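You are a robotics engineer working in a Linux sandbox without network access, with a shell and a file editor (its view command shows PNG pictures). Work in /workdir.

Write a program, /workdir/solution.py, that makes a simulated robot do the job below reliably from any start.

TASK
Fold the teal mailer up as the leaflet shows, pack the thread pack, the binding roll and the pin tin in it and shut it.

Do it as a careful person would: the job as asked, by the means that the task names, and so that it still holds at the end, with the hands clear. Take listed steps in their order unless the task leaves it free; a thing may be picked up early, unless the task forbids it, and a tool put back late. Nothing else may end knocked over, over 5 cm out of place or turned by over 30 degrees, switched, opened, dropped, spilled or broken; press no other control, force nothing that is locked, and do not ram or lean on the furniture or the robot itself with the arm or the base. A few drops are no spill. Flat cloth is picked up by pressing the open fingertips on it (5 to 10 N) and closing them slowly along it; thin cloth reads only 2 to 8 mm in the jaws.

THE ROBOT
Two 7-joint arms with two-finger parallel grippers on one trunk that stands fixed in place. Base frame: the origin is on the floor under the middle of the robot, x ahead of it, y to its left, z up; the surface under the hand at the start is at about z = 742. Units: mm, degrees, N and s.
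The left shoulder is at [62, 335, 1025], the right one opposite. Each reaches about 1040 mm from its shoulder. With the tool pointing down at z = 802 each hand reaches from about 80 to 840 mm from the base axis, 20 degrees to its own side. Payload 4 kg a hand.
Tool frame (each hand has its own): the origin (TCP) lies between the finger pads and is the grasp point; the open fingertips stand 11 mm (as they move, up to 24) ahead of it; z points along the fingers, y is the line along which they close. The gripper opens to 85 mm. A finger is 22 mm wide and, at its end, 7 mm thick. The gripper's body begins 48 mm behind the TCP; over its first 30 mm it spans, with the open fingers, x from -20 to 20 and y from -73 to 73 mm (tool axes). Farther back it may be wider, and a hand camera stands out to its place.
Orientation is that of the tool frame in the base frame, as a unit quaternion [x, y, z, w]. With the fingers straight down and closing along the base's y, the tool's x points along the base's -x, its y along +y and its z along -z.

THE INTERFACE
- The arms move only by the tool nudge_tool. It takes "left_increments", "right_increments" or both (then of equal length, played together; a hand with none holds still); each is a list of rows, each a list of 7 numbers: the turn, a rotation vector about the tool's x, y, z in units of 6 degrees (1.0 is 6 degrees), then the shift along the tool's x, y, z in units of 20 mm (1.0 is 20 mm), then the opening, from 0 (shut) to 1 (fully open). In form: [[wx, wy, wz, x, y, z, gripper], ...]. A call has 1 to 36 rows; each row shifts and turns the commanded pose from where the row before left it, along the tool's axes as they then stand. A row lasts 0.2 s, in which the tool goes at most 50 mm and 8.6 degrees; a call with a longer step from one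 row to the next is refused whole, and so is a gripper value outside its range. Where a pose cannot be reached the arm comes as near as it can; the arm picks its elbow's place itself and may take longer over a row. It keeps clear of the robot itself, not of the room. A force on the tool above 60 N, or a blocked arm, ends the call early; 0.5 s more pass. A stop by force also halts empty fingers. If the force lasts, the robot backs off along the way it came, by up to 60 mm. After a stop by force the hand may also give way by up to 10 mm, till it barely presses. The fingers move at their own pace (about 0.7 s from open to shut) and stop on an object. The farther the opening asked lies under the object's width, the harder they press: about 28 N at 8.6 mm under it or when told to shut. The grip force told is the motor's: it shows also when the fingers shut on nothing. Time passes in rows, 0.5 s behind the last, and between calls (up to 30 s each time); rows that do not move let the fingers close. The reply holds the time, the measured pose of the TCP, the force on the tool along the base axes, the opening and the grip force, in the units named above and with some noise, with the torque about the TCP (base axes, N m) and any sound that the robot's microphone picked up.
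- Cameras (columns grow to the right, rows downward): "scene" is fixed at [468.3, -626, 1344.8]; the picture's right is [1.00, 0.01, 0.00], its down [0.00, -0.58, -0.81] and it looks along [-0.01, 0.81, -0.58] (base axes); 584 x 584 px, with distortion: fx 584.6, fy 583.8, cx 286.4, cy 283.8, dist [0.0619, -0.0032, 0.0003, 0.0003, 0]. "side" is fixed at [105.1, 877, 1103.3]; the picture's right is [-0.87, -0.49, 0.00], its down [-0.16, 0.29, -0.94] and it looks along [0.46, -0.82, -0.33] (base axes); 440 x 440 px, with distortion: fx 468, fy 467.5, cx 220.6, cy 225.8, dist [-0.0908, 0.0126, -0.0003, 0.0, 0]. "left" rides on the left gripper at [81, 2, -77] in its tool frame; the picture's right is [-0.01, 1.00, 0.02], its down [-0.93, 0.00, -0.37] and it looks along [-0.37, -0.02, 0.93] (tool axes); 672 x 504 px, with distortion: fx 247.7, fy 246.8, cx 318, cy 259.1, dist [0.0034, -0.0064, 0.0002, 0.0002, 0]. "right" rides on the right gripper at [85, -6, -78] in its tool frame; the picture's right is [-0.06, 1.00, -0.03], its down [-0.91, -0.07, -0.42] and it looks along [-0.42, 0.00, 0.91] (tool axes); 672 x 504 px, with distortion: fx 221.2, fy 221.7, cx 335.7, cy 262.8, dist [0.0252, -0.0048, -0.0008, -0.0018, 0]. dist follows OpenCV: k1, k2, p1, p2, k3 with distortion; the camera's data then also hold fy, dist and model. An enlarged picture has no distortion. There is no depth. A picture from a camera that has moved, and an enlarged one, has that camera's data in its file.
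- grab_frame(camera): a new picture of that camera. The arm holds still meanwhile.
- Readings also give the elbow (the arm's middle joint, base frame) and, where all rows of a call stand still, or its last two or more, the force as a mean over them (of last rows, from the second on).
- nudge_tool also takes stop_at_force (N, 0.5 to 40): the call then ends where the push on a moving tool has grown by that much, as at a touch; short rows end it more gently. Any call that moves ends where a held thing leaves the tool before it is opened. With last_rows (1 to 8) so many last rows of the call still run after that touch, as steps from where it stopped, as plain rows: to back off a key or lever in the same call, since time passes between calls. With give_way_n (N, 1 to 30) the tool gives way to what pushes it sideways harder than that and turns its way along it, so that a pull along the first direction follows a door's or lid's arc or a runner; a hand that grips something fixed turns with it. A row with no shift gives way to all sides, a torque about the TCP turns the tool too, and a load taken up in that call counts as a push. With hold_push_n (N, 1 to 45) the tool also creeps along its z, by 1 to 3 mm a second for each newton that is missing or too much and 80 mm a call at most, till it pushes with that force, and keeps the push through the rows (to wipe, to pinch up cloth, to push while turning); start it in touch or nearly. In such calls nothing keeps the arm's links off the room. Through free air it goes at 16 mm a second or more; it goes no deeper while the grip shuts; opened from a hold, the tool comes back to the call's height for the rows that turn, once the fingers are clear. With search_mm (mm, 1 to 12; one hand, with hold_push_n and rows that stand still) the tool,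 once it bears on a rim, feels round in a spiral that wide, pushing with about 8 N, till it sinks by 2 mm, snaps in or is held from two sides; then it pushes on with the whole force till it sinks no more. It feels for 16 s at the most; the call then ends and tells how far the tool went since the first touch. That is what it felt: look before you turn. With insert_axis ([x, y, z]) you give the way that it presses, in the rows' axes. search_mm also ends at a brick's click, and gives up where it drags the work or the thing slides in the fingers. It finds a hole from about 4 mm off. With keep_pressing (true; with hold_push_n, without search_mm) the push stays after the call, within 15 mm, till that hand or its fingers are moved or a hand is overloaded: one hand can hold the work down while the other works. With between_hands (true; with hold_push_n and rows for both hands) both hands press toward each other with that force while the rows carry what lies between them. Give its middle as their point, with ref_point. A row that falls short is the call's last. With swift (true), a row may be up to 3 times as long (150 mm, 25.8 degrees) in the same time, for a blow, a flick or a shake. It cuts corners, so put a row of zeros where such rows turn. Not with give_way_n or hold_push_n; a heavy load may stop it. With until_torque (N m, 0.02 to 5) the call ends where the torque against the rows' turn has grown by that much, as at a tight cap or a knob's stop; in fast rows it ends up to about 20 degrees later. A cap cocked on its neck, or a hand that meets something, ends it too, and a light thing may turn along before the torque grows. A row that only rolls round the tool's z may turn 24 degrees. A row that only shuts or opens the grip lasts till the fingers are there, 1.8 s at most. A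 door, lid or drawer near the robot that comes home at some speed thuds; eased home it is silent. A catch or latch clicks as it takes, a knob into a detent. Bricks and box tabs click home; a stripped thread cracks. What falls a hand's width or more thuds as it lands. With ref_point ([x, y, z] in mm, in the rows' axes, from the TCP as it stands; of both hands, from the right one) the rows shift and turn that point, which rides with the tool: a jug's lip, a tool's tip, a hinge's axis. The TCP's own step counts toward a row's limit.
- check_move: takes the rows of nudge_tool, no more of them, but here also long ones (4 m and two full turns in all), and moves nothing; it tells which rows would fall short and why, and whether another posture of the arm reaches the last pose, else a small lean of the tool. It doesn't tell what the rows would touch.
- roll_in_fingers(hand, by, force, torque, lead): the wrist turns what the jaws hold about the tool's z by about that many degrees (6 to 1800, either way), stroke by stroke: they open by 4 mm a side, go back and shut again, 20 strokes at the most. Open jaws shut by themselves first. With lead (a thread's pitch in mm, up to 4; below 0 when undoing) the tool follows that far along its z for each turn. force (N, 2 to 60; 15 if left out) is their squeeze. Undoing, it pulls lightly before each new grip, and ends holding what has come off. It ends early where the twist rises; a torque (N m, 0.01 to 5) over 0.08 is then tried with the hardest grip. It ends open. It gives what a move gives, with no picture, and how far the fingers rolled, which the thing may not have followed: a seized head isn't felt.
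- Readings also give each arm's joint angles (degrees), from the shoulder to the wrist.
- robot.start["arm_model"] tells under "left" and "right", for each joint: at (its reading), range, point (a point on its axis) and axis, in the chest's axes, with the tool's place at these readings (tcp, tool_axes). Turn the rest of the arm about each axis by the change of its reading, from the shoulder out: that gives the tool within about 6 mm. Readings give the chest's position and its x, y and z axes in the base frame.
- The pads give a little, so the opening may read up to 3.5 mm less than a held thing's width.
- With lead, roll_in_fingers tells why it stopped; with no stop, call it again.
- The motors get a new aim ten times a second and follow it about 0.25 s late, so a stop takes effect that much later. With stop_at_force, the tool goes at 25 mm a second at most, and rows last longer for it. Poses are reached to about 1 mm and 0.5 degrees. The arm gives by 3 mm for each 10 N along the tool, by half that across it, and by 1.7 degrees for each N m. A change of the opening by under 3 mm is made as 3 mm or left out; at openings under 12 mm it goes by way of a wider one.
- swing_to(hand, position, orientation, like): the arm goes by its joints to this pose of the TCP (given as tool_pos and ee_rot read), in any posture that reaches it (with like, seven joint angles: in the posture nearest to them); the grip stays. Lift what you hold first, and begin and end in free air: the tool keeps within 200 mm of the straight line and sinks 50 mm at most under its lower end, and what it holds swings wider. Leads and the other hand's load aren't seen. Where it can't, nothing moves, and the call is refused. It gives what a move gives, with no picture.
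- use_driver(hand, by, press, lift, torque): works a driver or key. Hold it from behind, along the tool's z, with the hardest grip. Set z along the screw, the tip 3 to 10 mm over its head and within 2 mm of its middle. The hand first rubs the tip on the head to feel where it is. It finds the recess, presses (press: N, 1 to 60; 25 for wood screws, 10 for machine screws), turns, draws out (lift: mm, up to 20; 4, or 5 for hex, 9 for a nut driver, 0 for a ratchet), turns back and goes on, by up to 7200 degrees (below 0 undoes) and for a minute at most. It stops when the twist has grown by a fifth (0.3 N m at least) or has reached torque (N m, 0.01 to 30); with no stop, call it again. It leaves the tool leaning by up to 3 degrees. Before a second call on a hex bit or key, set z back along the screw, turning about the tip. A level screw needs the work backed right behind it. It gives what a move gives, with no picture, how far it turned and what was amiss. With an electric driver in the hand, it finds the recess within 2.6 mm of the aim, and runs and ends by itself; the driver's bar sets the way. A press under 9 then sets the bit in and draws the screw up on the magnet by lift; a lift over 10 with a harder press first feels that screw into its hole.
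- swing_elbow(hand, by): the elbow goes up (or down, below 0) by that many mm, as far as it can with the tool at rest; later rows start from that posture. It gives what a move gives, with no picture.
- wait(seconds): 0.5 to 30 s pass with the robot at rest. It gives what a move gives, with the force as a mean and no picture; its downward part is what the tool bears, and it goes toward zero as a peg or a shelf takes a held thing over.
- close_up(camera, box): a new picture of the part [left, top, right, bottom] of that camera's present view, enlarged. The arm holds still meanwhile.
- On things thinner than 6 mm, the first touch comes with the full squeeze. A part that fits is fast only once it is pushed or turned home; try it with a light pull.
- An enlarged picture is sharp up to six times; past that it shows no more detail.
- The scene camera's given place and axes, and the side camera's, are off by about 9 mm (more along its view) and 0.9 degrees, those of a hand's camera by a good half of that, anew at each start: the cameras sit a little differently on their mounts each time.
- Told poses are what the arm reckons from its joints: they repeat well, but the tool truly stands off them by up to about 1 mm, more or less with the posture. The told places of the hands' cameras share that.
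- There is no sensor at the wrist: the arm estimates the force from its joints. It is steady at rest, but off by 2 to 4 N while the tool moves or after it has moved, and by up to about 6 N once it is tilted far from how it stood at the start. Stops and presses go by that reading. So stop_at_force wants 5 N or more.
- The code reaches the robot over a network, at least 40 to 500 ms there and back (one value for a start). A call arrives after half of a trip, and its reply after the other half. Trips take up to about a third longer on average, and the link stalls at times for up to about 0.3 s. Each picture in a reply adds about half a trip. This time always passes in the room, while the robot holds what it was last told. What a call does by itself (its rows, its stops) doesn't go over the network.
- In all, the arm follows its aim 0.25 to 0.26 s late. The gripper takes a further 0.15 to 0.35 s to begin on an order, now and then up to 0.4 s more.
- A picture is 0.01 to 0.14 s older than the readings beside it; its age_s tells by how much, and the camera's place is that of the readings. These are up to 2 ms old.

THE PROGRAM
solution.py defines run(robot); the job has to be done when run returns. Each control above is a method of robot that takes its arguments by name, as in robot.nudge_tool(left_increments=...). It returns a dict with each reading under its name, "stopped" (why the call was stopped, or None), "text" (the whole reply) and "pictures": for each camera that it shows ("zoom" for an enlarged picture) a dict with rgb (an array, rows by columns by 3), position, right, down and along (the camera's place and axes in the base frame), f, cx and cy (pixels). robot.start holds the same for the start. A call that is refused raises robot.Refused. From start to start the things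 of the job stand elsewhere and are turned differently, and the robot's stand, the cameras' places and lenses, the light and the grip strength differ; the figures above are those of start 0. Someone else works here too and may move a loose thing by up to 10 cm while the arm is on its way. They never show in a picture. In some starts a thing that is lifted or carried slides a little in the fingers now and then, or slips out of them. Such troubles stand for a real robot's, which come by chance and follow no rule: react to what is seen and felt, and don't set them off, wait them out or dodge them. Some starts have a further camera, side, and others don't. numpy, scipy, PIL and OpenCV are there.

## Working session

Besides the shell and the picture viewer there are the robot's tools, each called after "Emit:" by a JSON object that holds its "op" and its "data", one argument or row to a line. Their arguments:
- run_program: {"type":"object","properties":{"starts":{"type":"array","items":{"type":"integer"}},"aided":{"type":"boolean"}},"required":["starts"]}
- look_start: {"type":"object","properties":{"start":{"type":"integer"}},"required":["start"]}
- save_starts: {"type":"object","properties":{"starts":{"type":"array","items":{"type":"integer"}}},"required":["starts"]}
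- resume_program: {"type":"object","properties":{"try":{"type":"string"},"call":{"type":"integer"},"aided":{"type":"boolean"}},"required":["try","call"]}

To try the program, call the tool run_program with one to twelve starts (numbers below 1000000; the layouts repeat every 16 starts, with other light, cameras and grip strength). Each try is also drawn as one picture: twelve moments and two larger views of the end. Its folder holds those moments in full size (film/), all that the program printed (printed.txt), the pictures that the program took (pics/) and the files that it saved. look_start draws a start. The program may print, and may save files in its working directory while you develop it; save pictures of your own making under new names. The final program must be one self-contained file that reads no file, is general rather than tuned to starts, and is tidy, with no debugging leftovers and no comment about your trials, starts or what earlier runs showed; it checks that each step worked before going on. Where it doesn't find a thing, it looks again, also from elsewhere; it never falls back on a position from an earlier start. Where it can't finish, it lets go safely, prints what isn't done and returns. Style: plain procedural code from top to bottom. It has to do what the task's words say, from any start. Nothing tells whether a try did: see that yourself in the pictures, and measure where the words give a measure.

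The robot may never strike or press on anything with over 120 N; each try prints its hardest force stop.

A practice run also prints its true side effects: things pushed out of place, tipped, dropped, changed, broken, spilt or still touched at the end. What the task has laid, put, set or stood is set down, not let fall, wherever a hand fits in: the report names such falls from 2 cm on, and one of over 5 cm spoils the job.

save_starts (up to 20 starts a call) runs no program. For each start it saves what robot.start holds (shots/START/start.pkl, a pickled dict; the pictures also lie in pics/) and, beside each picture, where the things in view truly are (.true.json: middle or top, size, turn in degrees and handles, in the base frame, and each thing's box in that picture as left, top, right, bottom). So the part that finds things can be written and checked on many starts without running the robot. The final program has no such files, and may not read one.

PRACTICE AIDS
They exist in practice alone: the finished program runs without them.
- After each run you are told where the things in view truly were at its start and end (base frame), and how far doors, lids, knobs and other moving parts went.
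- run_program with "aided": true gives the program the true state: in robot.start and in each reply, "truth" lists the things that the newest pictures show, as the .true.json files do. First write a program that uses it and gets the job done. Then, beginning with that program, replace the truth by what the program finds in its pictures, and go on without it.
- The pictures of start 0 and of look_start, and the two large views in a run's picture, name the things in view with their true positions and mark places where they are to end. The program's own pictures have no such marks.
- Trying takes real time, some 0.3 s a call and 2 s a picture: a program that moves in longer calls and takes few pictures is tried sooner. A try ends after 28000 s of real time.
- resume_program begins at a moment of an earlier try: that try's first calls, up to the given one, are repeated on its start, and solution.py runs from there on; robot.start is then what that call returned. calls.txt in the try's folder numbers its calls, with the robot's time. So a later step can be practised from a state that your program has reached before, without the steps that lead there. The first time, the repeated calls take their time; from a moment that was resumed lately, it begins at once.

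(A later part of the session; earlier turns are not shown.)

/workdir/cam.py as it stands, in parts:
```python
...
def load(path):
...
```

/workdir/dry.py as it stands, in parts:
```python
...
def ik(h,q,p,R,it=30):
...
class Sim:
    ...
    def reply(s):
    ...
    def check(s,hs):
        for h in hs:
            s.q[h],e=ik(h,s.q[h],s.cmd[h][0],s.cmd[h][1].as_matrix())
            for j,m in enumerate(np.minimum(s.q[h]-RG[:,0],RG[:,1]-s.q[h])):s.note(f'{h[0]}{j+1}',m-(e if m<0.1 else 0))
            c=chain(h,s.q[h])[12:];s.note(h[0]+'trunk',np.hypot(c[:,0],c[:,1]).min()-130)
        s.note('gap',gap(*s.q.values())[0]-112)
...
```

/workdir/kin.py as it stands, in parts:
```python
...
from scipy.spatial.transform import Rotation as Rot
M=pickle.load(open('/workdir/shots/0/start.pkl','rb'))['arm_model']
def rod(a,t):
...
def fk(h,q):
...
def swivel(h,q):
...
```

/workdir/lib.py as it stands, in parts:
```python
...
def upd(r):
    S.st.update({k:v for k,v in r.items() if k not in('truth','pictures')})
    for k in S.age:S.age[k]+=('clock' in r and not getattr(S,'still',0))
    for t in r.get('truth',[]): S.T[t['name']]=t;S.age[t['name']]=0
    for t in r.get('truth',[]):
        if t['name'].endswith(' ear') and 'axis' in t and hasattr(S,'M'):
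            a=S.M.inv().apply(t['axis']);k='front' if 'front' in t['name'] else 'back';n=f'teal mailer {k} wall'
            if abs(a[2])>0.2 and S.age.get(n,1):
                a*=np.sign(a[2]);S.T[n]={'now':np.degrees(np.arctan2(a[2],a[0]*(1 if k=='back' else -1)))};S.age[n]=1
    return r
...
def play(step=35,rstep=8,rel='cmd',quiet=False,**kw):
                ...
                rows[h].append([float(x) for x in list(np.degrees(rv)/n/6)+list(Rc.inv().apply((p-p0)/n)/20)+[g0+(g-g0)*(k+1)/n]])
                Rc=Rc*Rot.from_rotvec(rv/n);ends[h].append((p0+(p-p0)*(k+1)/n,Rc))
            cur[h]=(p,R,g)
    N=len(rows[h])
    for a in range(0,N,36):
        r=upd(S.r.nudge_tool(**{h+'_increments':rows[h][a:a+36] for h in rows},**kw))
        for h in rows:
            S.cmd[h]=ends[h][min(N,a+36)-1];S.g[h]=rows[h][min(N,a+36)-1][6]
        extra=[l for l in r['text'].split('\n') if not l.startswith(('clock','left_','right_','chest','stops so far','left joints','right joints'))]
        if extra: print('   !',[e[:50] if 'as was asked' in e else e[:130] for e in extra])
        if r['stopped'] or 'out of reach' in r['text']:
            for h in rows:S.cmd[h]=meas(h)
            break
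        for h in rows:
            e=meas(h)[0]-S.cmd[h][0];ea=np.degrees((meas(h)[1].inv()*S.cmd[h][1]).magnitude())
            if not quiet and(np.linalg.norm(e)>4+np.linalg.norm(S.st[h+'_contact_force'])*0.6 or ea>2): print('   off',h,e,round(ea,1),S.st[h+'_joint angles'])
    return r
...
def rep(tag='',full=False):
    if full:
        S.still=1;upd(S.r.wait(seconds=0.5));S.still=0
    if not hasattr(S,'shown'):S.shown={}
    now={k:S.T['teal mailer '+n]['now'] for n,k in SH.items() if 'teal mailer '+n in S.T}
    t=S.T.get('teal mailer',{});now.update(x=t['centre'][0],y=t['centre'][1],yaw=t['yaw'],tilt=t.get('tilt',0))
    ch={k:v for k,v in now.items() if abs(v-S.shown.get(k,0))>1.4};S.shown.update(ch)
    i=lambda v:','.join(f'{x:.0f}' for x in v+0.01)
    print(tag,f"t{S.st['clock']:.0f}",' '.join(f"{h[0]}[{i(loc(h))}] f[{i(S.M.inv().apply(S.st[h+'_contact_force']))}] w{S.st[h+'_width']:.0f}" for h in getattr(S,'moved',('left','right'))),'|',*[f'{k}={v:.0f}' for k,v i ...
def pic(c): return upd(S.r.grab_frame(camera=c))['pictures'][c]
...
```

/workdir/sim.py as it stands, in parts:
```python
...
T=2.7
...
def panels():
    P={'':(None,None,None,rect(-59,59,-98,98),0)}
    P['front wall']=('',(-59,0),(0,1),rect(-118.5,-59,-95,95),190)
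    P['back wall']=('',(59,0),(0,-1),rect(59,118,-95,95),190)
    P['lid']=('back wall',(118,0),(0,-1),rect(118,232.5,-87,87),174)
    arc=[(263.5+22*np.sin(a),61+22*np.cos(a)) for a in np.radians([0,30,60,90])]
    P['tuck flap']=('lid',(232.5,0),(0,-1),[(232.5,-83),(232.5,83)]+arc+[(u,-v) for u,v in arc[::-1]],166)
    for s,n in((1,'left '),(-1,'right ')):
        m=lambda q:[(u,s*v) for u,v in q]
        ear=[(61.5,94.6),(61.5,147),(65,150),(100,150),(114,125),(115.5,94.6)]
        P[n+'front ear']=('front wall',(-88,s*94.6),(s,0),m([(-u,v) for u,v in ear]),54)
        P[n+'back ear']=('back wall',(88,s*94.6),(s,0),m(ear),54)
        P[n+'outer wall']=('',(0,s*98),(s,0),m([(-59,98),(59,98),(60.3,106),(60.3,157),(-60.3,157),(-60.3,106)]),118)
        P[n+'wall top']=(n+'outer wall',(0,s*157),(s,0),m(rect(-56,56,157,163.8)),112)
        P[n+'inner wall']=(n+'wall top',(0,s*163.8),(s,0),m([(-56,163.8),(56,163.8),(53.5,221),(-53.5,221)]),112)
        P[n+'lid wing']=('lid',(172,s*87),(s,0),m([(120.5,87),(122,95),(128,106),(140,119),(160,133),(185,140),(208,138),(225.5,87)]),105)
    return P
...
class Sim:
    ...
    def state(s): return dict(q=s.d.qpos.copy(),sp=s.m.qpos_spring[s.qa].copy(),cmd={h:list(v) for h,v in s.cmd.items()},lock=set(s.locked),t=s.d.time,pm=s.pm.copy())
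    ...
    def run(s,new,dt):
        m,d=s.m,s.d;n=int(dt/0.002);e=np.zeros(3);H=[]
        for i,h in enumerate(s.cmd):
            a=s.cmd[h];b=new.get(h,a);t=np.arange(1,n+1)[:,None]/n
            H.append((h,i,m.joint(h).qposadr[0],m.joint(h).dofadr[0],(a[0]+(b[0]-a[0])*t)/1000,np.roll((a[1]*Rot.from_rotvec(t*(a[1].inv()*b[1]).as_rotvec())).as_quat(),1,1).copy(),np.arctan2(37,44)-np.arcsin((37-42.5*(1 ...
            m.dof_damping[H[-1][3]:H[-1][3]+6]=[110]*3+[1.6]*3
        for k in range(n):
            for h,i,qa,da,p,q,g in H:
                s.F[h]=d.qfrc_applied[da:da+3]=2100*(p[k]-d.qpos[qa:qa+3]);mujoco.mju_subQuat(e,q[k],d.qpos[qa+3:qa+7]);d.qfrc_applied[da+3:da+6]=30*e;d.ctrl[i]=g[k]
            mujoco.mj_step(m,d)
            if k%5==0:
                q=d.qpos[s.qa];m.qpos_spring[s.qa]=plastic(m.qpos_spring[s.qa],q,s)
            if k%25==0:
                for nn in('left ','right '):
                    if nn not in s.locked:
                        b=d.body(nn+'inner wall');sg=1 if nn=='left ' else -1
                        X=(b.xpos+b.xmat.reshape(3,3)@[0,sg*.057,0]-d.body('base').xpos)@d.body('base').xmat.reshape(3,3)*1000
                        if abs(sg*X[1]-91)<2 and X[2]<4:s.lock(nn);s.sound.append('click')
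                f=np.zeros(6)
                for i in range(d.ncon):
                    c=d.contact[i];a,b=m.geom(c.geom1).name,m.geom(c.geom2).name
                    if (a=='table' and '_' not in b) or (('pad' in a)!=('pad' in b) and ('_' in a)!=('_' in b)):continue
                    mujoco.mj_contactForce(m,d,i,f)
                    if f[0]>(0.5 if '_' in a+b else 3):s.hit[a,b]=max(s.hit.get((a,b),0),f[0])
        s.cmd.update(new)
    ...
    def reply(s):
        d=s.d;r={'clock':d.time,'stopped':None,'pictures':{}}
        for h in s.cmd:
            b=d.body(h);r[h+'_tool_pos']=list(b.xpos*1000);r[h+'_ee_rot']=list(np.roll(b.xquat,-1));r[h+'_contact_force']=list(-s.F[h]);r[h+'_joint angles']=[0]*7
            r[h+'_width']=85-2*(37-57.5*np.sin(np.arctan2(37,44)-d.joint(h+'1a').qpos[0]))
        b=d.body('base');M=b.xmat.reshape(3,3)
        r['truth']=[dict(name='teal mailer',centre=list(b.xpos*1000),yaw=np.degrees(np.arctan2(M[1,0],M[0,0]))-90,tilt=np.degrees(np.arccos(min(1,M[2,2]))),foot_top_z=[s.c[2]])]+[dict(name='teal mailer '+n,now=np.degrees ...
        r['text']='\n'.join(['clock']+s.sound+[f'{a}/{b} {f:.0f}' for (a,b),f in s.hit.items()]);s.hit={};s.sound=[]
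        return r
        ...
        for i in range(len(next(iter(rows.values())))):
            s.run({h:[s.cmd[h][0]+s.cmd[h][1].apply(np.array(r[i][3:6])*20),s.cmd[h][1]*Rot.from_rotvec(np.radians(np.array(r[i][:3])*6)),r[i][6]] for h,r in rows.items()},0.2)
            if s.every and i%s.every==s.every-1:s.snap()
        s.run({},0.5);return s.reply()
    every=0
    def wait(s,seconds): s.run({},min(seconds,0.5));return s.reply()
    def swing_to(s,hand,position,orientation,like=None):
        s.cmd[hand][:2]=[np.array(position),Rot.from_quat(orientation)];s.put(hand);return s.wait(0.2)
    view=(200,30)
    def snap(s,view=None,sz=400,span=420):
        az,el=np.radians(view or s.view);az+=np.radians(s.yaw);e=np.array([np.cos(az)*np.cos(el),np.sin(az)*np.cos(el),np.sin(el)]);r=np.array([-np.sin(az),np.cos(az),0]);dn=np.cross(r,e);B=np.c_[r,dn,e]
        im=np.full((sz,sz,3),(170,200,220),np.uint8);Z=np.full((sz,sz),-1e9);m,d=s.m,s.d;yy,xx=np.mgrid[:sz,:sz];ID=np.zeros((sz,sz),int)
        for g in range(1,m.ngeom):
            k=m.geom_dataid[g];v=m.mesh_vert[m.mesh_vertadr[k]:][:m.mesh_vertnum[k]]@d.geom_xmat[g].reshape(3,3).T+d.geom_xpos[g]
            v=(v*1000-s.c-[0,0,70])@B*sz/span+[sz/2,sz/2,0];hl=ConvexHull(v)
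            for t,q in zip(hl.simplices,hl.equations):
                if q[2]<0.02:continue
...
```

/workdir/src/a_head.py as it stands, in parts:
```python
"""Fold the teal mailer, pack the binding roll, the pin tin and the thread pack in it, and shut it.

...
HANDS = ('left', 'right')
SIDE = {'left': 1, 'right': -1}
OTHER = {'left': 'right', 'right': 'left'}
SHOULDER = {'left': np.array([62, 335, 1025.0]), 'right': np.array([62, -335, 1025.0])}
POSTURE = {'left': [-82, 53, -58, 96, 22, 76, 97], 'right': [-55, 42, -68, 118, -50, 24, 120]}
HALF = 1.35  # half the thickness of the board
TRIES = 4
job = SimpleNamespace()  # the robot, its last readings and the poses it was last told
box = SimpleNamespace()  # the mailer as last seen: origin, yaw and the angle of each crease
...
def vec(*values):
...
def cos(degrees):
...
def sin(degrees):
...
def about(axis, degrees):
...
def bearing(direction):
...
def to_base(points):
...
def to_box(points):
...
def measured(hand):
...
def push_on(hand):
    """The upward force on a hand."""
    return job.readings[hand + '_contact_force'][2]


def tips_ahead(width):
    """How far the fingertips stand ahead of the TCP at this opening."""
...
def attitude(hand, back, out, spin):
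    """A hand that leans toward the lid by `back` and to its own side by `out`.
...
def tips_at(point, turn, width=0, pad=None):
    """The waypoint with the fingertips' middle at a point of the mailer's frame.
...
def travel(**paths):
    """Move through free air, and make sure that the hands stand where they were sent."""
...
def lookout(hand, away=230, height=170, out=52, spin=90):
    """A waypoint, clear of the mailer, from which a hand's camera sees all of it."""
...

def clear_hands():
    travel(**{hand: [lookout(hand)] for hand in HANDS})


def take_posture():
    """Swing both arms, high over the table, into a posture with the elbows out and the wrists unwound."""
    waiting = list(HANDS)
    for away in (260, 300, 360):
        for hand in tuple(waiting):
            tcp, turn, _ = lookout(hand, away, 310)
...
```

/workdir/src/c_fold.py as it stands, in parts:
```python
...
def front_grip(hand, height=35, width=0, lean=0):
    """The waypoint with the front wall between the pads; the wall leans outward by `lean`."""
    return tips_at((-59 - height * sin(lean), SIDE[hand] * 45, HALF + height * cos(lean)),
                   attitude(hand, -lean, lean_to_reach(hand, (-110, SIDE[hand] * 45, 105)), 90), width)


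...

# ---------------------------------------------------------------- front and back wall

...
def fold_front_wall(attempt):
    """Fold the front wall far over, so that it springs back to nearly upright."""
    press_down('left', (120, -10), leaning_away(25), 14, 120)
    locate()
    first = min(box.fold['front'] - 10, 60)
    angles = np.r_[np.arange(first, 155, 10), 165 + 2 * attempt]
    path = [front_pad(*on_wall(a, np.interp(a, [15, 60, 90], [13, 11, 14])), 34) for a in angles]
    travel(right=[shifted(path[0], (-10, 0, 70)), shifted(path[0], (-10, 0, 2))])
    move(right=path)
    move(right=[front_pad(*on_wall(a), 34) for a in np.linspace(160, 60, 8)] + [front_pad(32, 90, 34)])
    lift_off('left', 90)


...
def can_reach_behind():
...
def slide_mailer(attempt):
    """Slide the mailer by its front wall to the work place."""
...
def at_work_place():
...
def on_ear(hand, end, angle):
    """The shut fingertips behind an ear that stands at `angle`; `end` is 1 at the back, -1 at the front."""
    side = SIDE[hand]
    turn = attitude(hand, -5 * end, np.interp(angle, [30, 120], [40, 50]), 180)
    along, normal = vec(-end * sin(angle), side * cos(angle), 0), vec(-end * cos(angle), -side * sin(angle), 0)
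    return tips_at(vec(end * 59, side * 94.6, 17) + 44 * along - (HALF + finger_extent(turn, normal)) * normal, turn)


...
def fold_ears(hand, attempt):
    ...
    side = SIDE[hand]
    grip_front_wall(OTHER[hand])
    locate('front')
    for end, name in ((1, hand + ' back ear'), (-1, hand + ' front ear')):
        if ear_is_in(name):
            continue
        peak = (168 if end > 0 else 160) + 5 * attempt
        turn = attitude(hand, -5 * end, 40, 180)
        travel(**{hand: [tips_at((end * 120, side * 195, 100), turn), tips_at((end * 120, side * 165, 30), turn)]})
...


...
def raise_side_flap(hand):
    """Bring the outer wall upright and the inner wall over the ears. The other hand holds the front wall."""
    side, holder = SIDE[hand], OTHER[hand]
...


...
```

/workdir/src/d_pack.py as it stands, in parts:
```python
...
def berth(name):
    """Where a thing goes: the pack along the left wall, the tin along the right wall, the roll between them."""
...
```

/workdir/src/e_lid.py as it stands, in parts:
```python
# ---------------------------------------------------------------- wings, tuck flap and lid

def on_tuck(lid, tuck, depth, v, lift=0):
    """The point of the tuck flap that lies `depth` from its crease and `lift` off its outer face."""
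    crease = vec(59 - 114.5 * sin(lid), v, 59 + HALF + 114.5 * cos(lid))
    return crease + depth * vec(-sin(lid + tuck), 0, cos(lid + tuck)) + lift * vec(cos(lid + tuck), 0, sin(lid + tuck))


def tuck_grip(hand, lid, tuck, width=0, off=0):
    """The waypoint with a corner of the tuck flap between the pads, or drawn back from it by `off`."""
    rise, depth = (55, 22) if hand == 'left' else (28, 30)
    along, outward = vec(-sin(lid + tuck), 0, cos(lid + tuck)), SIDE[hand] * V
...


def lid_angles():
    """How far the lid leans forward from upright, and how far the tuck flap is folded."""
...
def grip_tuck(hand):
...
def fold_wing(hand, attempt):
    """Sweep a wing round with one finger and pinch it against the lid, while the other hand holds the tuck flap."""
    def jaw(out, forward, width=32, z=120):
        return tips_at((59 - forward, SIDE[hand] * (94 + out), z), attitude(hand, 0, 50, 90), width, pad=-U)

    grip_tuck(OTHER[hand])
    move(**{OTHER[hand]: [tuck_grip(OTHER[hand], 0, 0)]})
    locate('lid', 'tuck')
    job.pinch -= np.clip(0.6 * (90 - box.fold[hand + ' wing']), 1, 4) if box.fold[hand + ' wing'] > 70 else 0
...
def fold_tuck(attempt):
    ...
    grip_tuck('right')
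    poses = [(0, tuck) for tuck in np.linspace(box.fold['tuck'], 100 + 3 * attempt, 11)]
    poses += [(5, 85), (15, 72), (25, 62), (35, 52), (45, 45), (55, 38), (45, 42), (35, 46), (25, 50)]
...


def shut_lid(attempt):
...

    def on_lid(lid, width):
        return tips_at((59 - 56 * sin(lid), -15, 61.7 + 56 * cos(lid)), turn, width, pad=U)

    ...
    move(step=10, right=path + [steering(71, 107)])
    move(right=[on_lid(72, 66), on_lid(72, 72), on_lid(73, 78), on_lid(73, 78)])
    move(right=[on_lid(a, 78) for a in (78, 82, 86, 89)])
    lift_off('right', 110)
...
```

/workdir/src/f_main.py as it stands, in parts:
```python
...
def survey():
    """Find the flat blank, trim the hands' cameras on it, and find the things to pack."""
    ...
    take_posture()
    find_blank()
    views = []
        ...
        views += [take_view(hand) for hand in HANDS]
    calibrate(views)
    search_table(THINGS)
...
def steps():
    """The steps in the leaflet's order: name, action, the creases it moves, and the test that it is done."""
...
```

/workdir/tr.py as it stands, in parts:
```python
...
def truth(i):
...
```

```bash
cd /workdir && cat > src/b0_model.py <<'E'
# ---------------------------------------------------------------- what the things look like

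def arc(u, v, radius, start, end, count=5):
    return [(u + radius * cos(a), v + radius * sin(a)) for a in np.linspace(start, end, count)]


def mirrored(half):
    return half + [(u, -v) for u, v in half[::-1]]


def blank_panels():
    """The blank's panels: the panel each hangs on, a point and the axis of its crease, and its flat outline."""
    panels = {
        'floor': (None, (0, 0), Z, mirrored([(-59, 98), (59, 98)])),
        'front': ('floor', (-59, 0), V, mirrored(arc(-118.5, 0, 11, 15, 90, 3) + [(-118.5, 95), (-59, 95)])),
        'back': ('floor', (59, 0), -V, mirrored([(59, 95), (118, 95)])),
        'lid': ('back', (118, 0), -V, mirrored([(118, 87), (232.5, 87)])),
        'tuck': ('lid', (232.5, 0), -V, mirrored([(232.5, 83)] + arc(263.5, 61, 22, 90, 0))),
    }
    ear = [(61.5, 94.6), (61.5, 147), (65, 150), (100, 150), (114, 125), (115.5, 94.6)]
    wing = [(120.5, 87), (122, 95), (128, 106), (140, 119), (160, 133), (185, 140), (208, 138), (225.5, 87)]
    for hand, side in SIDE.items():
        for name, parent, outline in (
                ('front ear', 'front', [(-u, v) for u, v in ear[::-1]]),
                ('back ear', 'back', ear),
                ('outer', 'floor', [(-59, 98), (-60.3, 106), (-60.3, 157), (60.3, 157), (60.3, 106), (59, 98)]),
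                ('top', hand + ' outer', [(-56, 157), (-56, 163.8), (56, 163.8), (56, 157)]),
                ('inner', hand + ' top', [(-56, 163.8), (-53.5, 221), (53.5, 221), (56, 163.8)]),
                ('wing', 'lid', wing)):
            panels[f'{hand} {name}'] = (parent, (0, side * outline[0][1]), side * U,
                                        [(u, side * v) for u, v in outline[::side]])
    return panels


PANELS = blank_panels()
CREASES = list(PANELS)[1:]

# Per thing: its usual size, the side of the box that it goes to, and how far the hand that holds it leans.
THINGS = {
    'thread pack': SimpleNamespace(size=vec(85, 42, 28), side=1, lean=6),
    'pin tin': SimpleNamespace(size=vec(62, 40, 20), side=-1, lean=6),
    'binding roll': SimpleNamespace(size=vec(50, 50, 30), side=0, lean=0),
}


def thing_corners(name, thing):
    if name == 'binding roll':
        rim = np.array(arc(0, 0, thing.size[1] / 2, 0, 345, 24))
    else:
        rim = np.array(mirrored([(-1, 1), (1, 1)])) * thing.size[:2] / 2
    return thing.middle + about(Z, thing.yaw).apply([(*point, up * thing.size[2] / 2) for point in rim for up in (1, -1)])


E
cat > dev_truth.py <<'E'
# ---- dev: logging, recording, truth instead of vision
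import builtins,pickle,sys,traceback
np.set_printoptions(precision=1,suppress=True,linewidth=200)
LONG={'front':'front wall','back':'back wall','lid':'lid','tuck':'tuck flap'}
for _h in HANDS:LONG.update({_h+' front ear':_h+' front ear',_h+' back ear':_h+' back ear',_h+' outer':_h+' outer wall',_h+' top':_h+' wall top',_h+' inner':_h+' inner wall',_h+' wing':_h+' lid wing'})
SHORT={k:(k[0].upper() if k in('front','back') else k if ' ' not in k else ''.join(w[0] for w in k.split())) for k in LONG}
D=SimpleNamespace(T={},age={},shown={},stage='',n=0,rec=False,verbose=True,hands=HANDS,views=[],watch=0,calls=0)
LOCAL=lambda:type(job.robot).__name__=='Sim'
def log(*a):
    if not D.verbose:return
    if LOCAL():return builtins.print(*a)
    with open('log.txt','a') as f: builtins.print(*a,file=f)
def print(*a):
    log('>>',*a)
    if not LOCAL():builtins.print(*a)
_note=note
def note(r):
    D.calls+=1
    for t in r.get('truth',[]):D.T[t['name']]=t;D.age[t['name']]=0
    for t in r.get('truth',[]):
        if t['name'].endswith(' ear') and 'axis' in t and 'teal mailer' in D.T:
            a=about(Z,-D.T['teal mailer']['yaw']-90).apply(t['axis']);k='front' if 'front' in t['name'] else 'back';n=f'teal mailer {k} wall'
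            if abs(a[2])>0.2 and D.age.get(n,1):
                a*=np.sign(a[2]);D.T[n]={'now':np.degrees(np.arctan2(a[2],a[0]*(1 if k=='back' else -1)))};D.age[n]=0.5
    extra=[l for l in r['text'].split('\n') if l and not l.startswith(('clock','left_','right_','chest','stops so far','left joints','right joints','picture','Picture'))]
    if extra and not r.get('pictures'): log('   !',[e.replace('hand out of reach, approached as far as the arm can','OOR')[:130] for e in extra])
    return _note(r)
def true_state():
    t=D.T['teal mailer'];a=[(bearing(q['axis'])-t['yaw']+45)%90-45 for n,q in D.T.items() if 'axis' in q and D.age[n]==0 and abs(q['axis'][2])<0.02 and 'wall' in n]
    return vec(*t['centre'][:2],t['foot_top_z'][0]),t['yaw']+90+(np.mean(a) if a else 0),{k:D.T.get('teal mailer '+n,{}).get('now',0) for k,n in LONG.items()}
def rep(tag=''):
    now={}
    if 'teal mailer' in D.T:o,yaw,f=true_state();now={SHORT[k]:v for k,v in f.items()};now.update(x=o[0],y=o[1],yaw=yaw,tilt=D.T['teal mailer'].get('tilt',0))
    ch={k:v for k,v in now.items() if abs(v-D.shown.get(k,0))>1.9};D.shown.update(ch);i=lambda v:','.join(f'{x:.0f}' for x in v+0.01);R=job.readings
    s=[f"{h[0]}[{i(to_box(measured(h)[0]+measured(h)[1].apply(Z*tips_ahead(R[h+'_width']))))}] f[{i(about(Z,-box.yaw).apply(R[h+'_contact_force']))}] w{R[h+'_width']:.0f}" for h in D.hands if ch or np.linalg.norm(R[h+'_contact_force'])>8]
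    if s:log(tag,f"t{R['clock']:.0f}",*s[:1 if len(s)==1 else 0],'|',*[f'{k}={v:.0f}' for k,v in ch.items()])
_move=move
def move(step=35,**paths):
    for k in D.age:D.age[k]+=1
    f=sys._getframe(1);D.hands=list(paths)
    try:_move(step=step,**paths)
    finally:
        if f.f_code.co_name!='travel' and D.watch and not LOCAL():note(job.robot.wait(seconds=0.5))
        rep(f.f_code.co_name[:12])
_carry_out=carry_out
def carry_out(action,moved,is_done):
    def act(attempt):
        D.stage=getattr(action,'func',action).__name__+''.join(' '+a for a in getattr(action,'args',()))
        log('==',D.stage,attempt,'call',D.calls)
        if hasattr(job.robot,'stage'):job.robot.stage=D.stage
        action(attempt)
    _carry_out(act,moved,is_done)
def raw_view(hand):
    if LOCAL() or not D.rec:return None
    p=dict(note(job.robot.grab_frame(camera=hand))['pictures'][hand]);p['png']=cv2.imencode('.png',p.pop('rgb'))[1]
    return dict(hand=hand,pic=p,st={k:v for k,v in job.readings.items() if k not in('pictures','truth','arm_model')})
def record(fn,args,views):
    if LOCAL():return
    note(job.robot.wait(seconds=0.5))
    if D.rec:D.n+=1;pickle.dump(dict(fn=fn,args=args,stage=D.stage,views=views,T=D.T,age=D.age,state=true_state(),prior=(box.origin,box.yaw,box.fold)),open(f'rec{D.n:02d}.pkl','wb'))
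def true_locate(*moved,fn='locate',views=None):
    record(fn,moved,views or [raw_view(h) for h in HANDS]);box.origin,box.yaw,box.fold=true_state();rep(fn)
def true_thing(name,views,near=None,radius=1e9):
    if views is not D.views:record('thing',(name,near,radius),views);D.views=views
    t=D.T.get(name)
    if not t or near is not None and np.linalg.norm((t['centre']-near)[:2])>radius:return False
    job.things[name]=SimpleNamespace(middle=vec(*t['centre']),yaw=t['yaw'],size=vec(*t['size']));log('thing',name,to_box(vec(*t['centre'])),round(t['yaw']-box.yaw)%180,t['size'],t.get('tilt'),'age',D.age[name]);return True
def true_still(name,view):
    record('still',(name,),[view]);return np.linalg.norm(D.T[name]['centre']-job.things[name].middle)<4
def use_truth():
    globals().update(locate=true_locate,take_view=raw_view,find_blank=partial(true_locate,fn='find_blank'),calibrate=lambda v:true_locate(fn='calibrate',views=v),find_thing=true_thing,still_there=true_still)
def dev_init(robot):
    job.robot=robot;job.readings={};job.clicks=0;job.latched={h:False for h in HANDS};job.pinch=15.5;job.lid_pressed=False;job.packed=set();job.things={};job.carrying=False;job.trim={h:np.zeros(6) for h in HANDS}
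    v=D.verbose;D.verbose=0;note(robot.start);note(robot.wait(seconds=0.5));D.verbose=v
    job.told={h:(0,0,round(job.readings[h+'_width'])) for h in HANDS};job.told={h:measured(h) for h in HANDS}
    if LOCAL():job.told={h:(v[0],v[1],v[2]*85) for h,v in robot.cmd.items()}
    box.origin,box.yaw,box.fold=true_state();job.work_place=(*box.origin[:2],box.yaw)
def do(first,last=None):
    S=[n for n,*_ in steps()];a=[i for i,n in enumerate(S) if first in n][0];b=[i for i,n in enumerate(S) if (last or first) in n][0]
    for i,(n,*s) in enumerate(steps()):
        if a<=i<=b:carry_out(*s)
_run=run
E
cat > loc2 <<'E'
#!/usr/bin/env python3
# loc2 FROM 'code'
import sys,pickle,os,glob
from sim import Sim
for f in sorted(glob.glob('src/*.py'))+['dev_truth.py']:exec(compile(open(f).read(),f,'exec'))
use_truth()
r=Sim(state=None if sys.argv[1]=='-' else pickle.load(open('states/'+sys.argv[1],'rb')),**{**dict(c=(430,220,742),yaw=11),**eval('dict('+os.environ.get('P','')+')')})
dev_init(r)
if sys.argv[1]=='-':take_posture()
def save(n):pickle.dump(r.state(),open('states/'+n,'wb'))
try:exec(sys.argv[2])
except Trouble as e:print('TROUBLE',e)
r.save()
E
chmod +x loc2; sed -i "s#for f in \['src/a_head.py','src/c_fold.py','src/e_lid.py','dev_truth.py'\]#for f in sorted(glob.glob('src/*.py'))+['dev_truth.py']#" drun
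time ./loc2 - "TRIES=2;do('lift the front','work place');save('nE');do('left ears','right ears');save('nH')" | cut -c1-170
```

```text
travel t2 | x=430 y=220 yaw=11
== start_front_wall 0 call 5
press_down t9 l[14,-20,8] f[6,-0,33] w86 |
locate t9 l[14,-20,8] f[6,-0,33] w86 |
start_front_ t16 r[-106,-35,73] f[0,0,0] w51 | F=21 x=433
== fold_front_wall 0 call 11
press_down t27 l[120,-10,7] f[4,-0,28] w86 |
locate t27 l[120,-10,7] f[4,-0,28] w86 |
travel t29 r[-111,-35,4] f[-1,0,2] w34 | F=5
   ! ['base/left front ear 169', 'base/right front ear 169', 'left front ear/left outer wall 14', 'right front ear/right outer wall 14']
fold_front_w t33 r[-3,-35,27] f[-8,-0,22] w34 | F=150 lfe=-31 rfe=-31
   ! ['base/left front ear 169', 'base/right front ear 169']
fold_front_w t35 r[-74,-35,92] f[0,0,0] w34 | F=89 lfe=-18 rfe=-18
== raise_back_wall 0 call 18
grip_front_w t44 r[-64,-45,36] f[0,0,-0] w2 | F=82
raise_back_w t49 r[-64,-52,52] f[-0,0,-0] w2 | ro=3 tilt=8
raise_back_w t50 l[177,99,31] f[0,0,0] w51 | y=218
raise_back_w t51 r[-64,-47,42] f[-0,-0,-0] w2 | lw=4 ro=1 tilt=2
press_down t58 r[-11,-20,6] f[-1,1,24] w86 | B=6 lid=2 lw=8 tilt=0
raise_back_w t63 l[14,115,113] f[1,0,1] w51 | B=95 lid=11 lw=13 x=436
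raise_back_w t66 l[153,101,70] f[0,0,0] w51 | B=39 lid=-0 lw=8
press_down t73 r[0,-189,8] f[0,-5,30] w86 |
   ! ['base/left back ear 11', 'base/right back ear 11', 'left back ear/left outer wall 6', 'right back ear/right outer wall 4']
raise_back_w t78 l[-43,122,70] f[1,0,1] w51 | B=126 lid=15 lw=14 x=433
   ! ['base/left back ear 11', 'base/right back ear 11', 'left back ear/left outer wall 4', 'right back ear/right outer wall 4']
raise_back_w t82 l[105,173,108] f[0,0,0] w51 | B=62 lid=1 lw=8
== fold_back_wall 0 call 38
press_down t89 r[0,-189,8] f[0,-4,30] w86 |
locate t89 r[0,-189,8] f[0,-4,30] w86 |
travel t94 l[195,40,46] f[0,0,0] w-0 | y=220
   ! ['lid/left_lump 1', 'base/left back ear 191', 'base/right back ear 191', 'left back ear/left outer wall 15', 'right back ear/right outer wall 15']
fold_back_wa t97 l[29,40,25] f[8,1,24] w-0 | B=148 lbe=-31 rbe=-31 x=431
   ! ['base/left back ear 190', 'base/right back ear 190']
fold_back_wa t102 l[180,215,110] f[0,0,0] w0 | B=85 lbe=-18 rbe=-18
== fold_ears left 0 call 46
grip_front_w t110 r[-59,-45,36] f[-0,-0,-0] w2 | F=89 B=81
fold_ears t117 l[37,54,17] f[-1,0,0] w-0 | B=74 lbe=159 rbe=-16
fold_ears t120 l[0,190,100] f[0,0,0] w0 | lbe=98
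fold_ears t125 l[-32,58,17] f[1,1,0] w-0 | lfe=159 rbe=-13
fold_ears t128 l[0,190,100] f[0,0,0] w0 | lfe=96
== fold_ears right 0 call 57
   ! ['right lid wing/right_drv1 7']
fold_ears t144 r[37,-54,17] f[-1,-0,1] w-0 | rbe=160 rw=2
fold_ears t146 r[0,-190,100] f[0,0,0] w0 | rbe=98
fold_ears t152 r[-31,-58,17] f[1,-1,0] w-0 | rfe=158
fold_ears t155 r[0,-190,100] f[0,0,0] w0 | rfe=96
real	0m20.587s
user	0m20.602s
sys	0m0.136s
```

```bash
cd /workdir && python3 - <<'E'
c=open('src/c_fold.py').read()
c=c.replace("first = min(box.fold['front'] - 10, 60)","first = np.clip(box.fold['front'] - 6, 22, 60)")
c=c.replace("np.interp(angle, [30, 120], [40, 50])","48").replace("-5 * end, 40, 180","-5 * end, 48, 180")
open('src/c_fold.py','w').write(c)
E
./loc2 nE "D.verbose=0;TRIES=2;do('left ears','right ears');save('nH');D.verbose=1;do('right side','left side');save('nJ');do('right wing','press')" | cut -c1-220
```

```text
== fold_side right 0 call 24
raise_side_f t168 l[-59,53,46] f[-0,-0,-0] w2 | lo=9 y=223 tilt=11
   ! ['right inner wall/right_fol1 1']
raise_side_f t171 l[-59,45,36] f[-0,1,0] w2 | lo=1 ro=17 rt=9 ri=8 y=220 tilt=1
   ! ['right inner wall/right_fol1 1']
raise_side_f t174 r[-3,-88,69] f[-0,-1,2] w44 | rbe=101 ro=91 rt=63 ri=19
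square_walls t178 l[0,96,61] f[-3,-0,11] w85 | B=76 ri=17
   ! ['left lid wing/left_folb-1 1', 'left lid wing/left_drv-1 1', 'base/left back ear 4', 'base/right back ear 4']
square_walls t180 l[2,96,56] f[1,1,14] w48 | F=91 B=91 lid=-9 lw=2 rbe=99 rt=65
   ! ['left lid wing/left_drv-1 1', 'right back ear/right inner wall 5', 'base/right back ear 3']
roll_inner_w t181 r[-3,-88,36] f[-0,1,2] w44 | rbe=97 rt=106 ri=29
   ! ['left lid wing/left_drv-1 1', 'base/right back ear 4', 'right back ear/right inner wall 3']
roll_inner_w t182 r[-3,-83,17] f[-0,1,1] w34 | rbe=95 ri=46
   ! ['left lid wing/left_drv-1 1']
roll_inner_w t184 r[-3,-91,12] f[0,2,-1] w15 | rfe=90 rbe=90 rt=99 ri=74
   ! ['click', 'base/right inner wall 4', 'left lid wing/left_drv-1 1', 'right back ear/right inner wall 3']
roll_inner_w t185 r[-3,-94,16] f[0,0,-1] w8 | rt=91 ri=90
   ! ['left lid wing/left_drv-1 1']
roll_inner_w t187 r[-3,-95,11] f[0,-1,21] w8 |
   ! ['left lid wing/left_drv-1 1', 'right back ear/right inner wall 3']
   ! ['right back ear/right inner wall 3', 'left lid wing/left_drv-1 1']
set_jaws t189 r[-3,-95,12] f[0,0,0] w34 | rt=89
   ! ['left lid wing/left_drv-1 1']
travel t190 r[-3,-94,85] f[0,0,0] w34 | lfe=94
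   ! ['left lid wing/left_drv-1 1']
   ! ['left lid wing/left_drv-1 1']
press_home t193 r[-3,-93,62] f[0,-0,10] w-0 |
   ! ['left lid wing/left_drv-1 1']
press_home t193 r[-3,-93,61] f[1,0,18] w-0 | rt=91
   ! ['left lid wing/left_drv-1 1']
lift_off t195 r[-3,-93,111] f[0,0,0] w0 | rt=89
   ! ['left lid wing/left_drv-1 1']
lift_off t196 l[1,96,105] f[0,0,0] w48 | B=89 lid=-3 x=433
== fold_side right 1 call 50
press_home t208 r[-3,-93,62] f[-0,0,10] w-0 |
press_home t208 r[-3,-93,62] f[-0,0,18] w-0 | B=86 rt=91
press_home t209 r[-3,-93,61] f[-0,0,24] w-0 |
lift_off t210 r[-3,-93,109] f[-0,-1,-5] w-0 | F=88 rt=89
>> TROUBLE it did not hold after 2 tries
```

```bash
cd /workdir && sed -i "s/s.sound.append('click')/s.sound.append('heard: click')/" sim.py && ./loc2 nH "D.verbose=0;TRIES=2;do('right side');D.verbose=1;do('left side');save('nJ');do('right wing','press')" | cut -c1-200 | grep -v "^travel\|^lift_off\|^set_jaws"
```

```text
== fold_side left 0 call 28
raise_side_f t208 r[-59,-53,46] f[0,-0,-0] w2 | F=89 y=218 tilt=11
   ! ['left inner wall/left_fol-1 1']
raise_side_f t210 r[-59,-45,36] f[-0,-0,0] w2 | lo=17 lt=9 li=8 y=221 tilt=1
   ! ['left inner wall/left_fol-1 1']
raise_side_f t213 l[-3,88,69] f[-0,1,2] w44 | B=86 lo=91 lt=66 li=15
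   ! ['left back ear/left wall top 5']
roll_inner_w t215 l[-3,88,36] f[-0,-1,3] w44 | B=88 lbe=91 lt=105 li=28
roll_inner_w t215 l[-3,84,17] f[0,0,2] w34 | lfe=91 li=48
roll_inner_w t217 l[-3,92,12] f[-0,-1,-0] w15 | lfe=89 lbe=89 lt=99 li=74
   ! ['heard: click', 'base/left inner wall 4', 'left back ear/left inner wall 4', 'left front ear/left inner wall 4']
roll_inner_w t219 l[-3,95,16] f[0,1,-1] w8 | lt=91 li=90
   ! ['left front ear/left inner wall 4', 'left back ear/left inner wall 4']
roll_inner_w t221 l[-3,95,11] f[-0,1,21] w8 |
   ! ['left back ear/left inner wall 4']
press_home t226 l[-3,93,62] f[-0,-0,10] w-0 |
press_home t227 l[-3,93,62] f[-0,-0,18] w-0 | lt=91
== fold_wing right 0 call 50
grip_tuck t237 l[69,55,196] f[0,0,-0] w2 | B=85 x=429
fold_wing t237 l[59,55,197] f[0,0,-0] w2 | lid=2 tuck=2 x=425
   ! ['right lid wing/right_fol-1 2']
fold_wing t242 r[49,-63,120] f[1,-3,-0] w32 | tuck=5 lw=4 rw=134 x=416 y=226
fold_wing t243 r[54,-59,120] f[3,-3,-1] w16 | rw=158
fold_wing t246 r[48,-164,140] f[0,0,0] w32 | rw=95 x=425 y=222
== fold_wing left 0 call 61
grip_tuck t253 r[68,-55,204] f[0,-0,-0] w2 | x=420 y=219
fold_wing t253 r[59,-55,205] f[0,-0,-0] w2 | x=416
   ! ['left lid wing/left_fol1 1']
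fold_wing t257 l[48,63,120] f[1,2,-1] w32 | lid=-1 tuck=6 lw=137 x=405 y=211
fold_wing t258 l[54,59,120] f[3,2,-1] w16 | tuck=4 lw=160 x=408
fold_wing t261 l[48,164,140] f[0,0,0] w32 | lw=96 y=216
== fold_tuck 0 call 72
fold_tuck t270 l[69,15,40] f[0,0,-0] w85 | x=406
grip_tuck t273 r[70,-55,204] f[0,0,-0] w2 | x=403 y=213
fold_tuck t280 r[-18,-55,172] f[0,0,-0] w2 | B=91 lid=24 tuck=50 y=216
== shut_lid 0 call 81
shut_lid t300 r[-24,-15,73] f[-3,-0,1] w60 | lid=73 tuck=102 x=406
shut_lid t301 r[-32,-15,71] f[0,-0,3] w78 | F=84 lid=70 tuck=98
shut_lid t302 r[-35,-15,56] f[-1,-0,2] w78 | lid=87 tuck=91
== press_lid 0 call 90
press_home t312 r[-42,0,62] f[-0,0,1] w-0 | lid=89
press_home t313 r[-42,0,59] f[-0,0,1] w-0 | tuck=88
press_home t314 r[-42,0,58] f[-1,0,6] w-0 | lid=91 x=404
```

```bash
cd /workdir && python3 - <<'E'
e=open('src/e_lid.py').read()
e=e.replace('''def on_tuck(''','''def on_lid(lid, along, v, lift=0):
    """The point of the lid that lies `along` from its hinge and `lift` off its outer face."""
    hinge = vec(59 + 59 * cos(box.fold['back']), v, HALF + 59 * sin(box.fold['back']))
    return hinge + along * vec(-sin(lid), 0, cos(lid)) + lift * vec(cos(lid), 0, sin(lid))


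def on_tuck(''',1)
e=e.replace('''    crease = vec(59 - 114.5 * sin(lid), v, 59 + HALF + 114.5 * cos(lid))
    return crease + depth * vec(-sin(lid + tuck), 0, cos(lid + tuck)) + lift * vec(cos(lid + tuck), 0, sin(lid + tuck))''','''    return on_lid(lid, 114.5, v) + about(-V, lid + tuck).apply((lift, 0, depth))''')
e=e.replace('''    def jaw(out, forward, width=32, z=120):
        return tips_at((59 - forward, SIDE[hand] * (94 + out), z), attitude(hand, 0, 50, 90), width, pad=-U)

    grip_tuck(OTHER[hand])
    move(**{OTHER[hand]: [tuck_grip(OTHER[hand], 0, 0)]})
''','''    def jaw(out, forward, width=32, along=60):
        lid = lid_angles()[0]
        return tips_at(on_lid(lid, along, SIDE[hand] * (94 + out), -forward),
                       about(-V, lid) * attitude(hand, 0, 50, 90), width, pad=-U)

    grip_tuck(OTHER[hand])
''').replace("z=160","along=100").replace("z=140","along=80")
e=e.replace('''    def on_lid(lid, width):
        return tips_at((59 - 56 * sin(lid), -15, 61.7 + 56 * cos(lid)), turn, width, pad=U)''','''    def closing(lid, width):
        return tips_at(on_lid(lid, 56, -15, HALF), turn, width, pad=U)''')
e=e.replace("[on_lid(72, 66), on_lid(72, 72), on_lid(73, 78), on_lid(73, 78)]","[closing(72, 66), closing(72, 72), closing(73, 78), closing(73, 78)]").replace("[on_lid(a, 78)","[closing(a, 78)")
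open('src/e_lid.py','w').write(e)
s=open('drun').read()
i=s.index('SW=')
s=s[:i]+'''from tr import truth
use_truth()
def locate(*a):pass
def slide_if(a):
    if not can_reach_behind():slide_mailer(a)
def slide2(a):
    if not at_work_place():slide_mailer(a)
_look=look_into_box
def look_into_box():
    t=D.T[D.item];t['centre']=list(to_base(vec(*berth(D.item),17)));t['yaw']=box.yaw;_look()
def one(i):
    T=truth(i);m=T['teal mailer'];L=(*m['centre'][:2],m['foot_top_z'][0],m['yaw']+90)
    r=Sim(L[:3],L[3],[T[n] for n in THINGS]);dev_init(r)
    st=[(lambda a:survey(),(),{}),(start_front_wall,(),{'front':28}),(fold_front_wall,(),{'front':75}),(raise_back_wall,(),{'back':65}),(slide_if,(),{}),(fold_back_wall,(),{'back':75}),(slide2,(),{})]
    st+=[(fold_ears,('left',),{}),(fold_ears,('right',),{'back':89}),(fold_side,('right',),{'right outer':90,'right top':180}),(fold_side,('left',),{})]+[(pack,(n,),{}) for n in THINGS]+[(fold_wing,('right',),{}),(fold_wing,('left',),{}),(fold_tuck,(),{'lid':25,'tuck':50}),(shut_lid,(),{}),(press_lid,(),{})]
    out=''
    for f,a,ch in st:
        D.item=a and a[0];r.stage=f.__name__+''.join(x[0] for x in a);f(*a,0);clear_hands();box.fold.update(ch)
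        bad={k:v for k,v in r.log[r.stage].items() if v<{'4':3,'7':3,'5':10,'t':-60}.get(k[1],10 if k=='gap' else 3)}
        if bad:out+=f" {r.stage}({' '.join(f'{k}:{v:.0f}' for k,v in bad.items())})"
    return f"{i} {vec(*job.work_place)} sw{[round(swivel(h,r.q[h])) for h in HANDS]} t{r.t:.0f}"+out
for s in Pool(2).map(one,eval(sys.argv[1]+',') if len(sys.argv)>1 else range(16)):builtins.print(s)
'''
s=s.replace("r[h+'_width']=max(3,r[h+'_width'])","r[h+'_width']=max(3,r[h+'_width']);r[h+'_finger_force']=20")
open('drun','w').write(s)
a=open('src/a_head.py').read()
a=a.replace("[-82, 53, -58, 96, 22, 76, 97], 'right': [-55, 42, -68, 118, -50, 24, 120]","[-82, 55, -78, 83, 2, 90, 98], 'right': [-51, 41, -83, 112, -14, 39, 77]")
open('src/a_head.py','w').write(a)
E
time ./drun
```

```text
0 [400. 280.  11.] sw[60, 42] t527 fold_earsl(l7:1) fold_earsr(r7:-0) fold_sider(r7:-0) fold_sidel(l7:-0)
1 [430. 220.  11.] sw[49, 43] t529 fold_earsr(r7:-0) fold_sider(r7:-0) fold_sidel(l7:1)
2 [430. 220.  11.] sw[50, 45] t534 fold_sidel(l7:2)
3 [430. 220.  11.] sw[53, 43] t528 fold_earsr(r7:1) fold_sider(r7:-0) fold_tuck(r7:0)
4 [410. 275.  11.] sw[58, 41] t526 fold_earsl(l7:1) fold_earsr(r7:-0) fold_sider(r7:-0) fold_sidel(l7:-0)
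5 [445. 220.  11.] sw[49, 46] t536 fold_earsl(l7:3) fold_earsr(r7:-0) fold_sider(r7:-0) fold_sidel(l7:-0)
6 [420. 280.  11.] sw[62, 43] t530 fold_earsl(l7:1) fold_earsr(r7:-0) fold_sider(r7:-0) fold_sidel(l7:-0)
7 [430. 220.  11.] sw[53, 48] t532 fold_earsr(r7:-0) fold_sider(r7:-0)
8 [420. 250.  11.] sw[54, 45] t528 fold_earsl(l7:1) fold_earsr(r7:-0) fold_sider(r7:-0) fold_sidel(l7:-0)
9 [430. 220.  11.] sw[51, 47] t533 fold_earsr(r7:3) fold_sider(r7:2) fold_sidel(l7:1)
10 [410. 260.  11.] sw[56, 42] t527 fold_earsl(l7:1) fold_earsr(r7:-0) fold_sider(r7:-0) fold_sidel(l7:-0) fold_tuck(r7:-0)
11 [430. 220.  11.] sw[54, 48] t531
12 [430. 260.  11.] sw[55, 42] t531 fold_earsr(r7:-0) fold_sider(r7:-0) fold_sidel(l7:-0)
13 [430. 275.  11.] sw[58, 39] t526 fold_earsl(l7:-0) fold_earsr(r7:-0) fold_sider(r7:-0) fold_sidel(l7:-0)
14 [430. 220.  11.] sw[55, 51] t537
15 [440. 260.  11.] sw[56, 44] t533 fold_earsl(l7:3) fold_sidel(l7:-0)
real	0m34.621s
user	1m7.143s
sys	0m0.143s
```

```bash
cd /workdir && python3 - <<'E'
a=open('src/a_head.py').read()
a=a.replace('''def clear_hands():
    travel(**{hand: [lookout(hand)] for hand in HANDS})
''','''def clear_hands():
    """Bring both hands to their lookouts, with the elbows out, which leaves the wrists room to turn."""
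    travel(**{hand: [lookout(hand)] for hand in HANDS})
    for hand in HANDS:
        by = ELBOW_HEIGHT[hand] - job.readings[hand + '_elbow'][2]
        if abs(by) > 15:
            with suppress(job.robot.Refused):
                note(job.robot.swing_elbow(hand=hand, by=float(by)))
''').replace("HALF = 1.35","ELBOW_HEIGHT = {'left': 1160, 'right': 1220}\nHALF = 1.35")
open('src/a_head.py','w').write(a)
s=open('dry.py').read()
s+='''    def swing_elbow(s,hand,by):
        h=hand;q=s.q[h];z=fk(h,q)[0][3][2]+by
        for i in range(25):q[2]+=np.clip((z-fk(h,q)[0][3][2])/6,-4,4);q=ik(h,q,s.cmd[h][0],s.cmd[h][1].as_matrix())[0]
        s.q[h]=q;return s.reply()
'''
open('dry.py','w').write(s)
s=open('sim.py').read()
s=s.replace("    view=(200,30)","    def swing_elbow(s,**k):return s.reply()\n    view=(200,30)").replace("r[h+'_joint angles']=[0]*7","r[h+'_joint angles']=[0]*7;r[h+'_elbow']=[0,0,1160 if h=='left' else 1220];r[h+'_finger_force']=abs(d.actuator(h).force[0])*9")
open('sim.py','w').write(s)
E
./drun 0,3,5,10,13,14; ./loc2 nJ "do('right wing','press')" | cut -c1-200 | grep -v "^travel\|^lift_off\|^set_jaws"
cat > mk <<'E'
#!/bin/bash
# mk [dev code]: builds solution.py; without argument the final program
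cat src/*.py > solution.py
if [ -n "$1" ]; then cat dev_truth.py >> solution.py; printf 'def run(robot):\n    job.robot=robot\n    try:\n        %s\n    except Exception:log(traceback.format_exc())\n' "$1" >> solution.py; fi
python3 -m py_compile solution.py
E
./mk "use_truth();D.rec=True;_run(robot)"
```

```text
0 [400. 280.  11.] sw[66, 63] t527 fold_sidel(l7:1) fold_tuck(r2:-46 r5:-46)
3 [430. 220.  11.] sw[68, 65] t528
5 [445. 220.  11.] sw[66, 62] t536
10 [410. 260.  11.] sw[66, 63] t527
13 [430. 275.  11.] sw[66, 62] t526
14 [430. 220.  11.] sw[68, 64] t537
== fold_wing right 0 call 2
   ! ['right lid wing/right_fol-1 2']
fold_wing t242 r[57,-63,121] f[-1,-2,0] w32 | tuck=3 rw=139 x=421 y=225 tilt=3
fold_wing t243 r[62,-58,120] f[-0,-1,-0] w16 | tuck=0 rw=159 x=432 y=222 tilt=1
fold_wing t246 r[59,-164,141] f[0,0,0] w32 | lid=0 tuck=0 rw=95 x=431 y=221
== fold_wing left 0 call 12
   ! ['left lid wing/left_fol1 1']
fold_wing t257 l[59,63,121] f[-1,2,-0] w32 | tuck=7 lw=143 x=415 y=211 tilt=5
fold_wing t258 l[64,59,121] f[-1,1,0] w16 | tuck=1 lw=159 x=430 y=218 tilt=1
fold_wing t261 l[61,164,141] f[0,0,0] w32 | tuck=-1 lw=97 y=221
== fold_tuck 0 call 22
fold_tuck t269 l[69,15,40] f[0,0,-0] w85 | x=429
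   ! ['right lid wing/right_fol-1 11']
fold_tuck t280 r[-13,-55,172] f[-0,0,0] w2 | B=91 lid=24 tuck=50 x=433
== shut_lid 0 call 31
shut_lid t299 r[-25,-15,73] f[-3,-0,1] w60 | lid=72 tuck=101
shut_lid t301 r[-33,-15,71] f[0,-0,3] w78 | F=84 lid=70 tuck=98
shut_lid t302 r[-36,-15,56] f[-0,-0,2] w78 | lid=87 tuck=91
== press_lid 0 call 40
press_home t312 r[-42,0,62] f[-0,0,1] w-0 | lid=89
press_home t313 r[-42,0,59] f[-0,0,1] w-0 | tuck=88
press_home t313 r[-42,0,58] f[-1,0,6] w-0 | lid=91
```

```bash
cd /workdir && sed -i 's/else (28, 30)/else (14, 38)/; s/100 + 3 \* attempt, 11/98 + 3 * attempt, 11/' src/e_lid.py && sed -i "s/            c=chain(h,s.q\[h\])\[12:\];/            c=chain(h,s.q[h])[12:];s.note(h[0]+'elbow',c[0,2]-900);/" dry.py && sed -i "s/'right': 1220}/'right': 1240}/" src/a_head.py && sed -i 's/else 1220/else 1240/' sim.py && ./drun 0,3,4,5,6,10,13,14; ./loc2 nJ "D.verbose=0;do('right wing');D.verbose=1;do('left wing','shut')" | cut -c1-200 | grep -v "^travel\|^lift_off\|^set_jaws"; ./mk "use_truth();D.rec=True;_run(robot)"
```

```text
0 [400. 280.  11.] sw[66, 54] t527 fold_sidel(l7:1)
3 [430. 220.  11.] sw[68, 56] t528
4 [410. 275.  11.] sw[66, 55] t526
5 [445. 220.  11.] sw[66, 57] t536 fold_tuck(relbow:-72)
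6 [420. 280.  11.] sw[66, 51] t530 fold_sidel(l7:-0)
10 [410. 260.  11.] sw[66, 55] t527
13 [430. 275.  11.] sw[66, 55] t526
14 [430. 220.  11.] sw[68, 57] t537
== fold_wing left 0 call 12
   ! ['left lid wing/left_fol1 1']
fold_wing t256 l[59,63,121] f[-1,2,-0] w32 | tuck=5 lw=142 x=419 y=213 tilt=4
fold_wing t258 l[64,58,120] f[-0,1,-0] w16 | tuck=1 lw=159 x=431 y=219 tilt=0
fold_wing t260 l[62,164,141] f[0,0,0] w32 | tuck=1 lw=96 x=429
== fold_tuck 0 call 22
fold_tuck t269 l[69,15,40] f[0,0,0] w85 | x=424
grip_tuck t273 r[80,-55,212] f[0,0,-0] w2 | y=217
fold_tuck t279 r[-20,-55,174] f[-0,-0,0] w2 | B=91 lid=24 tuck=50 x=428
== shut_lid 0 call 31
shut_lid t299 r[-25,-15,73] f[-3,-0,1] w60 | lid=72 tuck=100
shut_lid t300 r[-33,-15,71] f[1,-0,3] w78 | F=84 lid=70 tuck=98
shut_lid t302 r[-36,-15,56] f[-0,-0,2] w78 | lid=87 tuck=91
```

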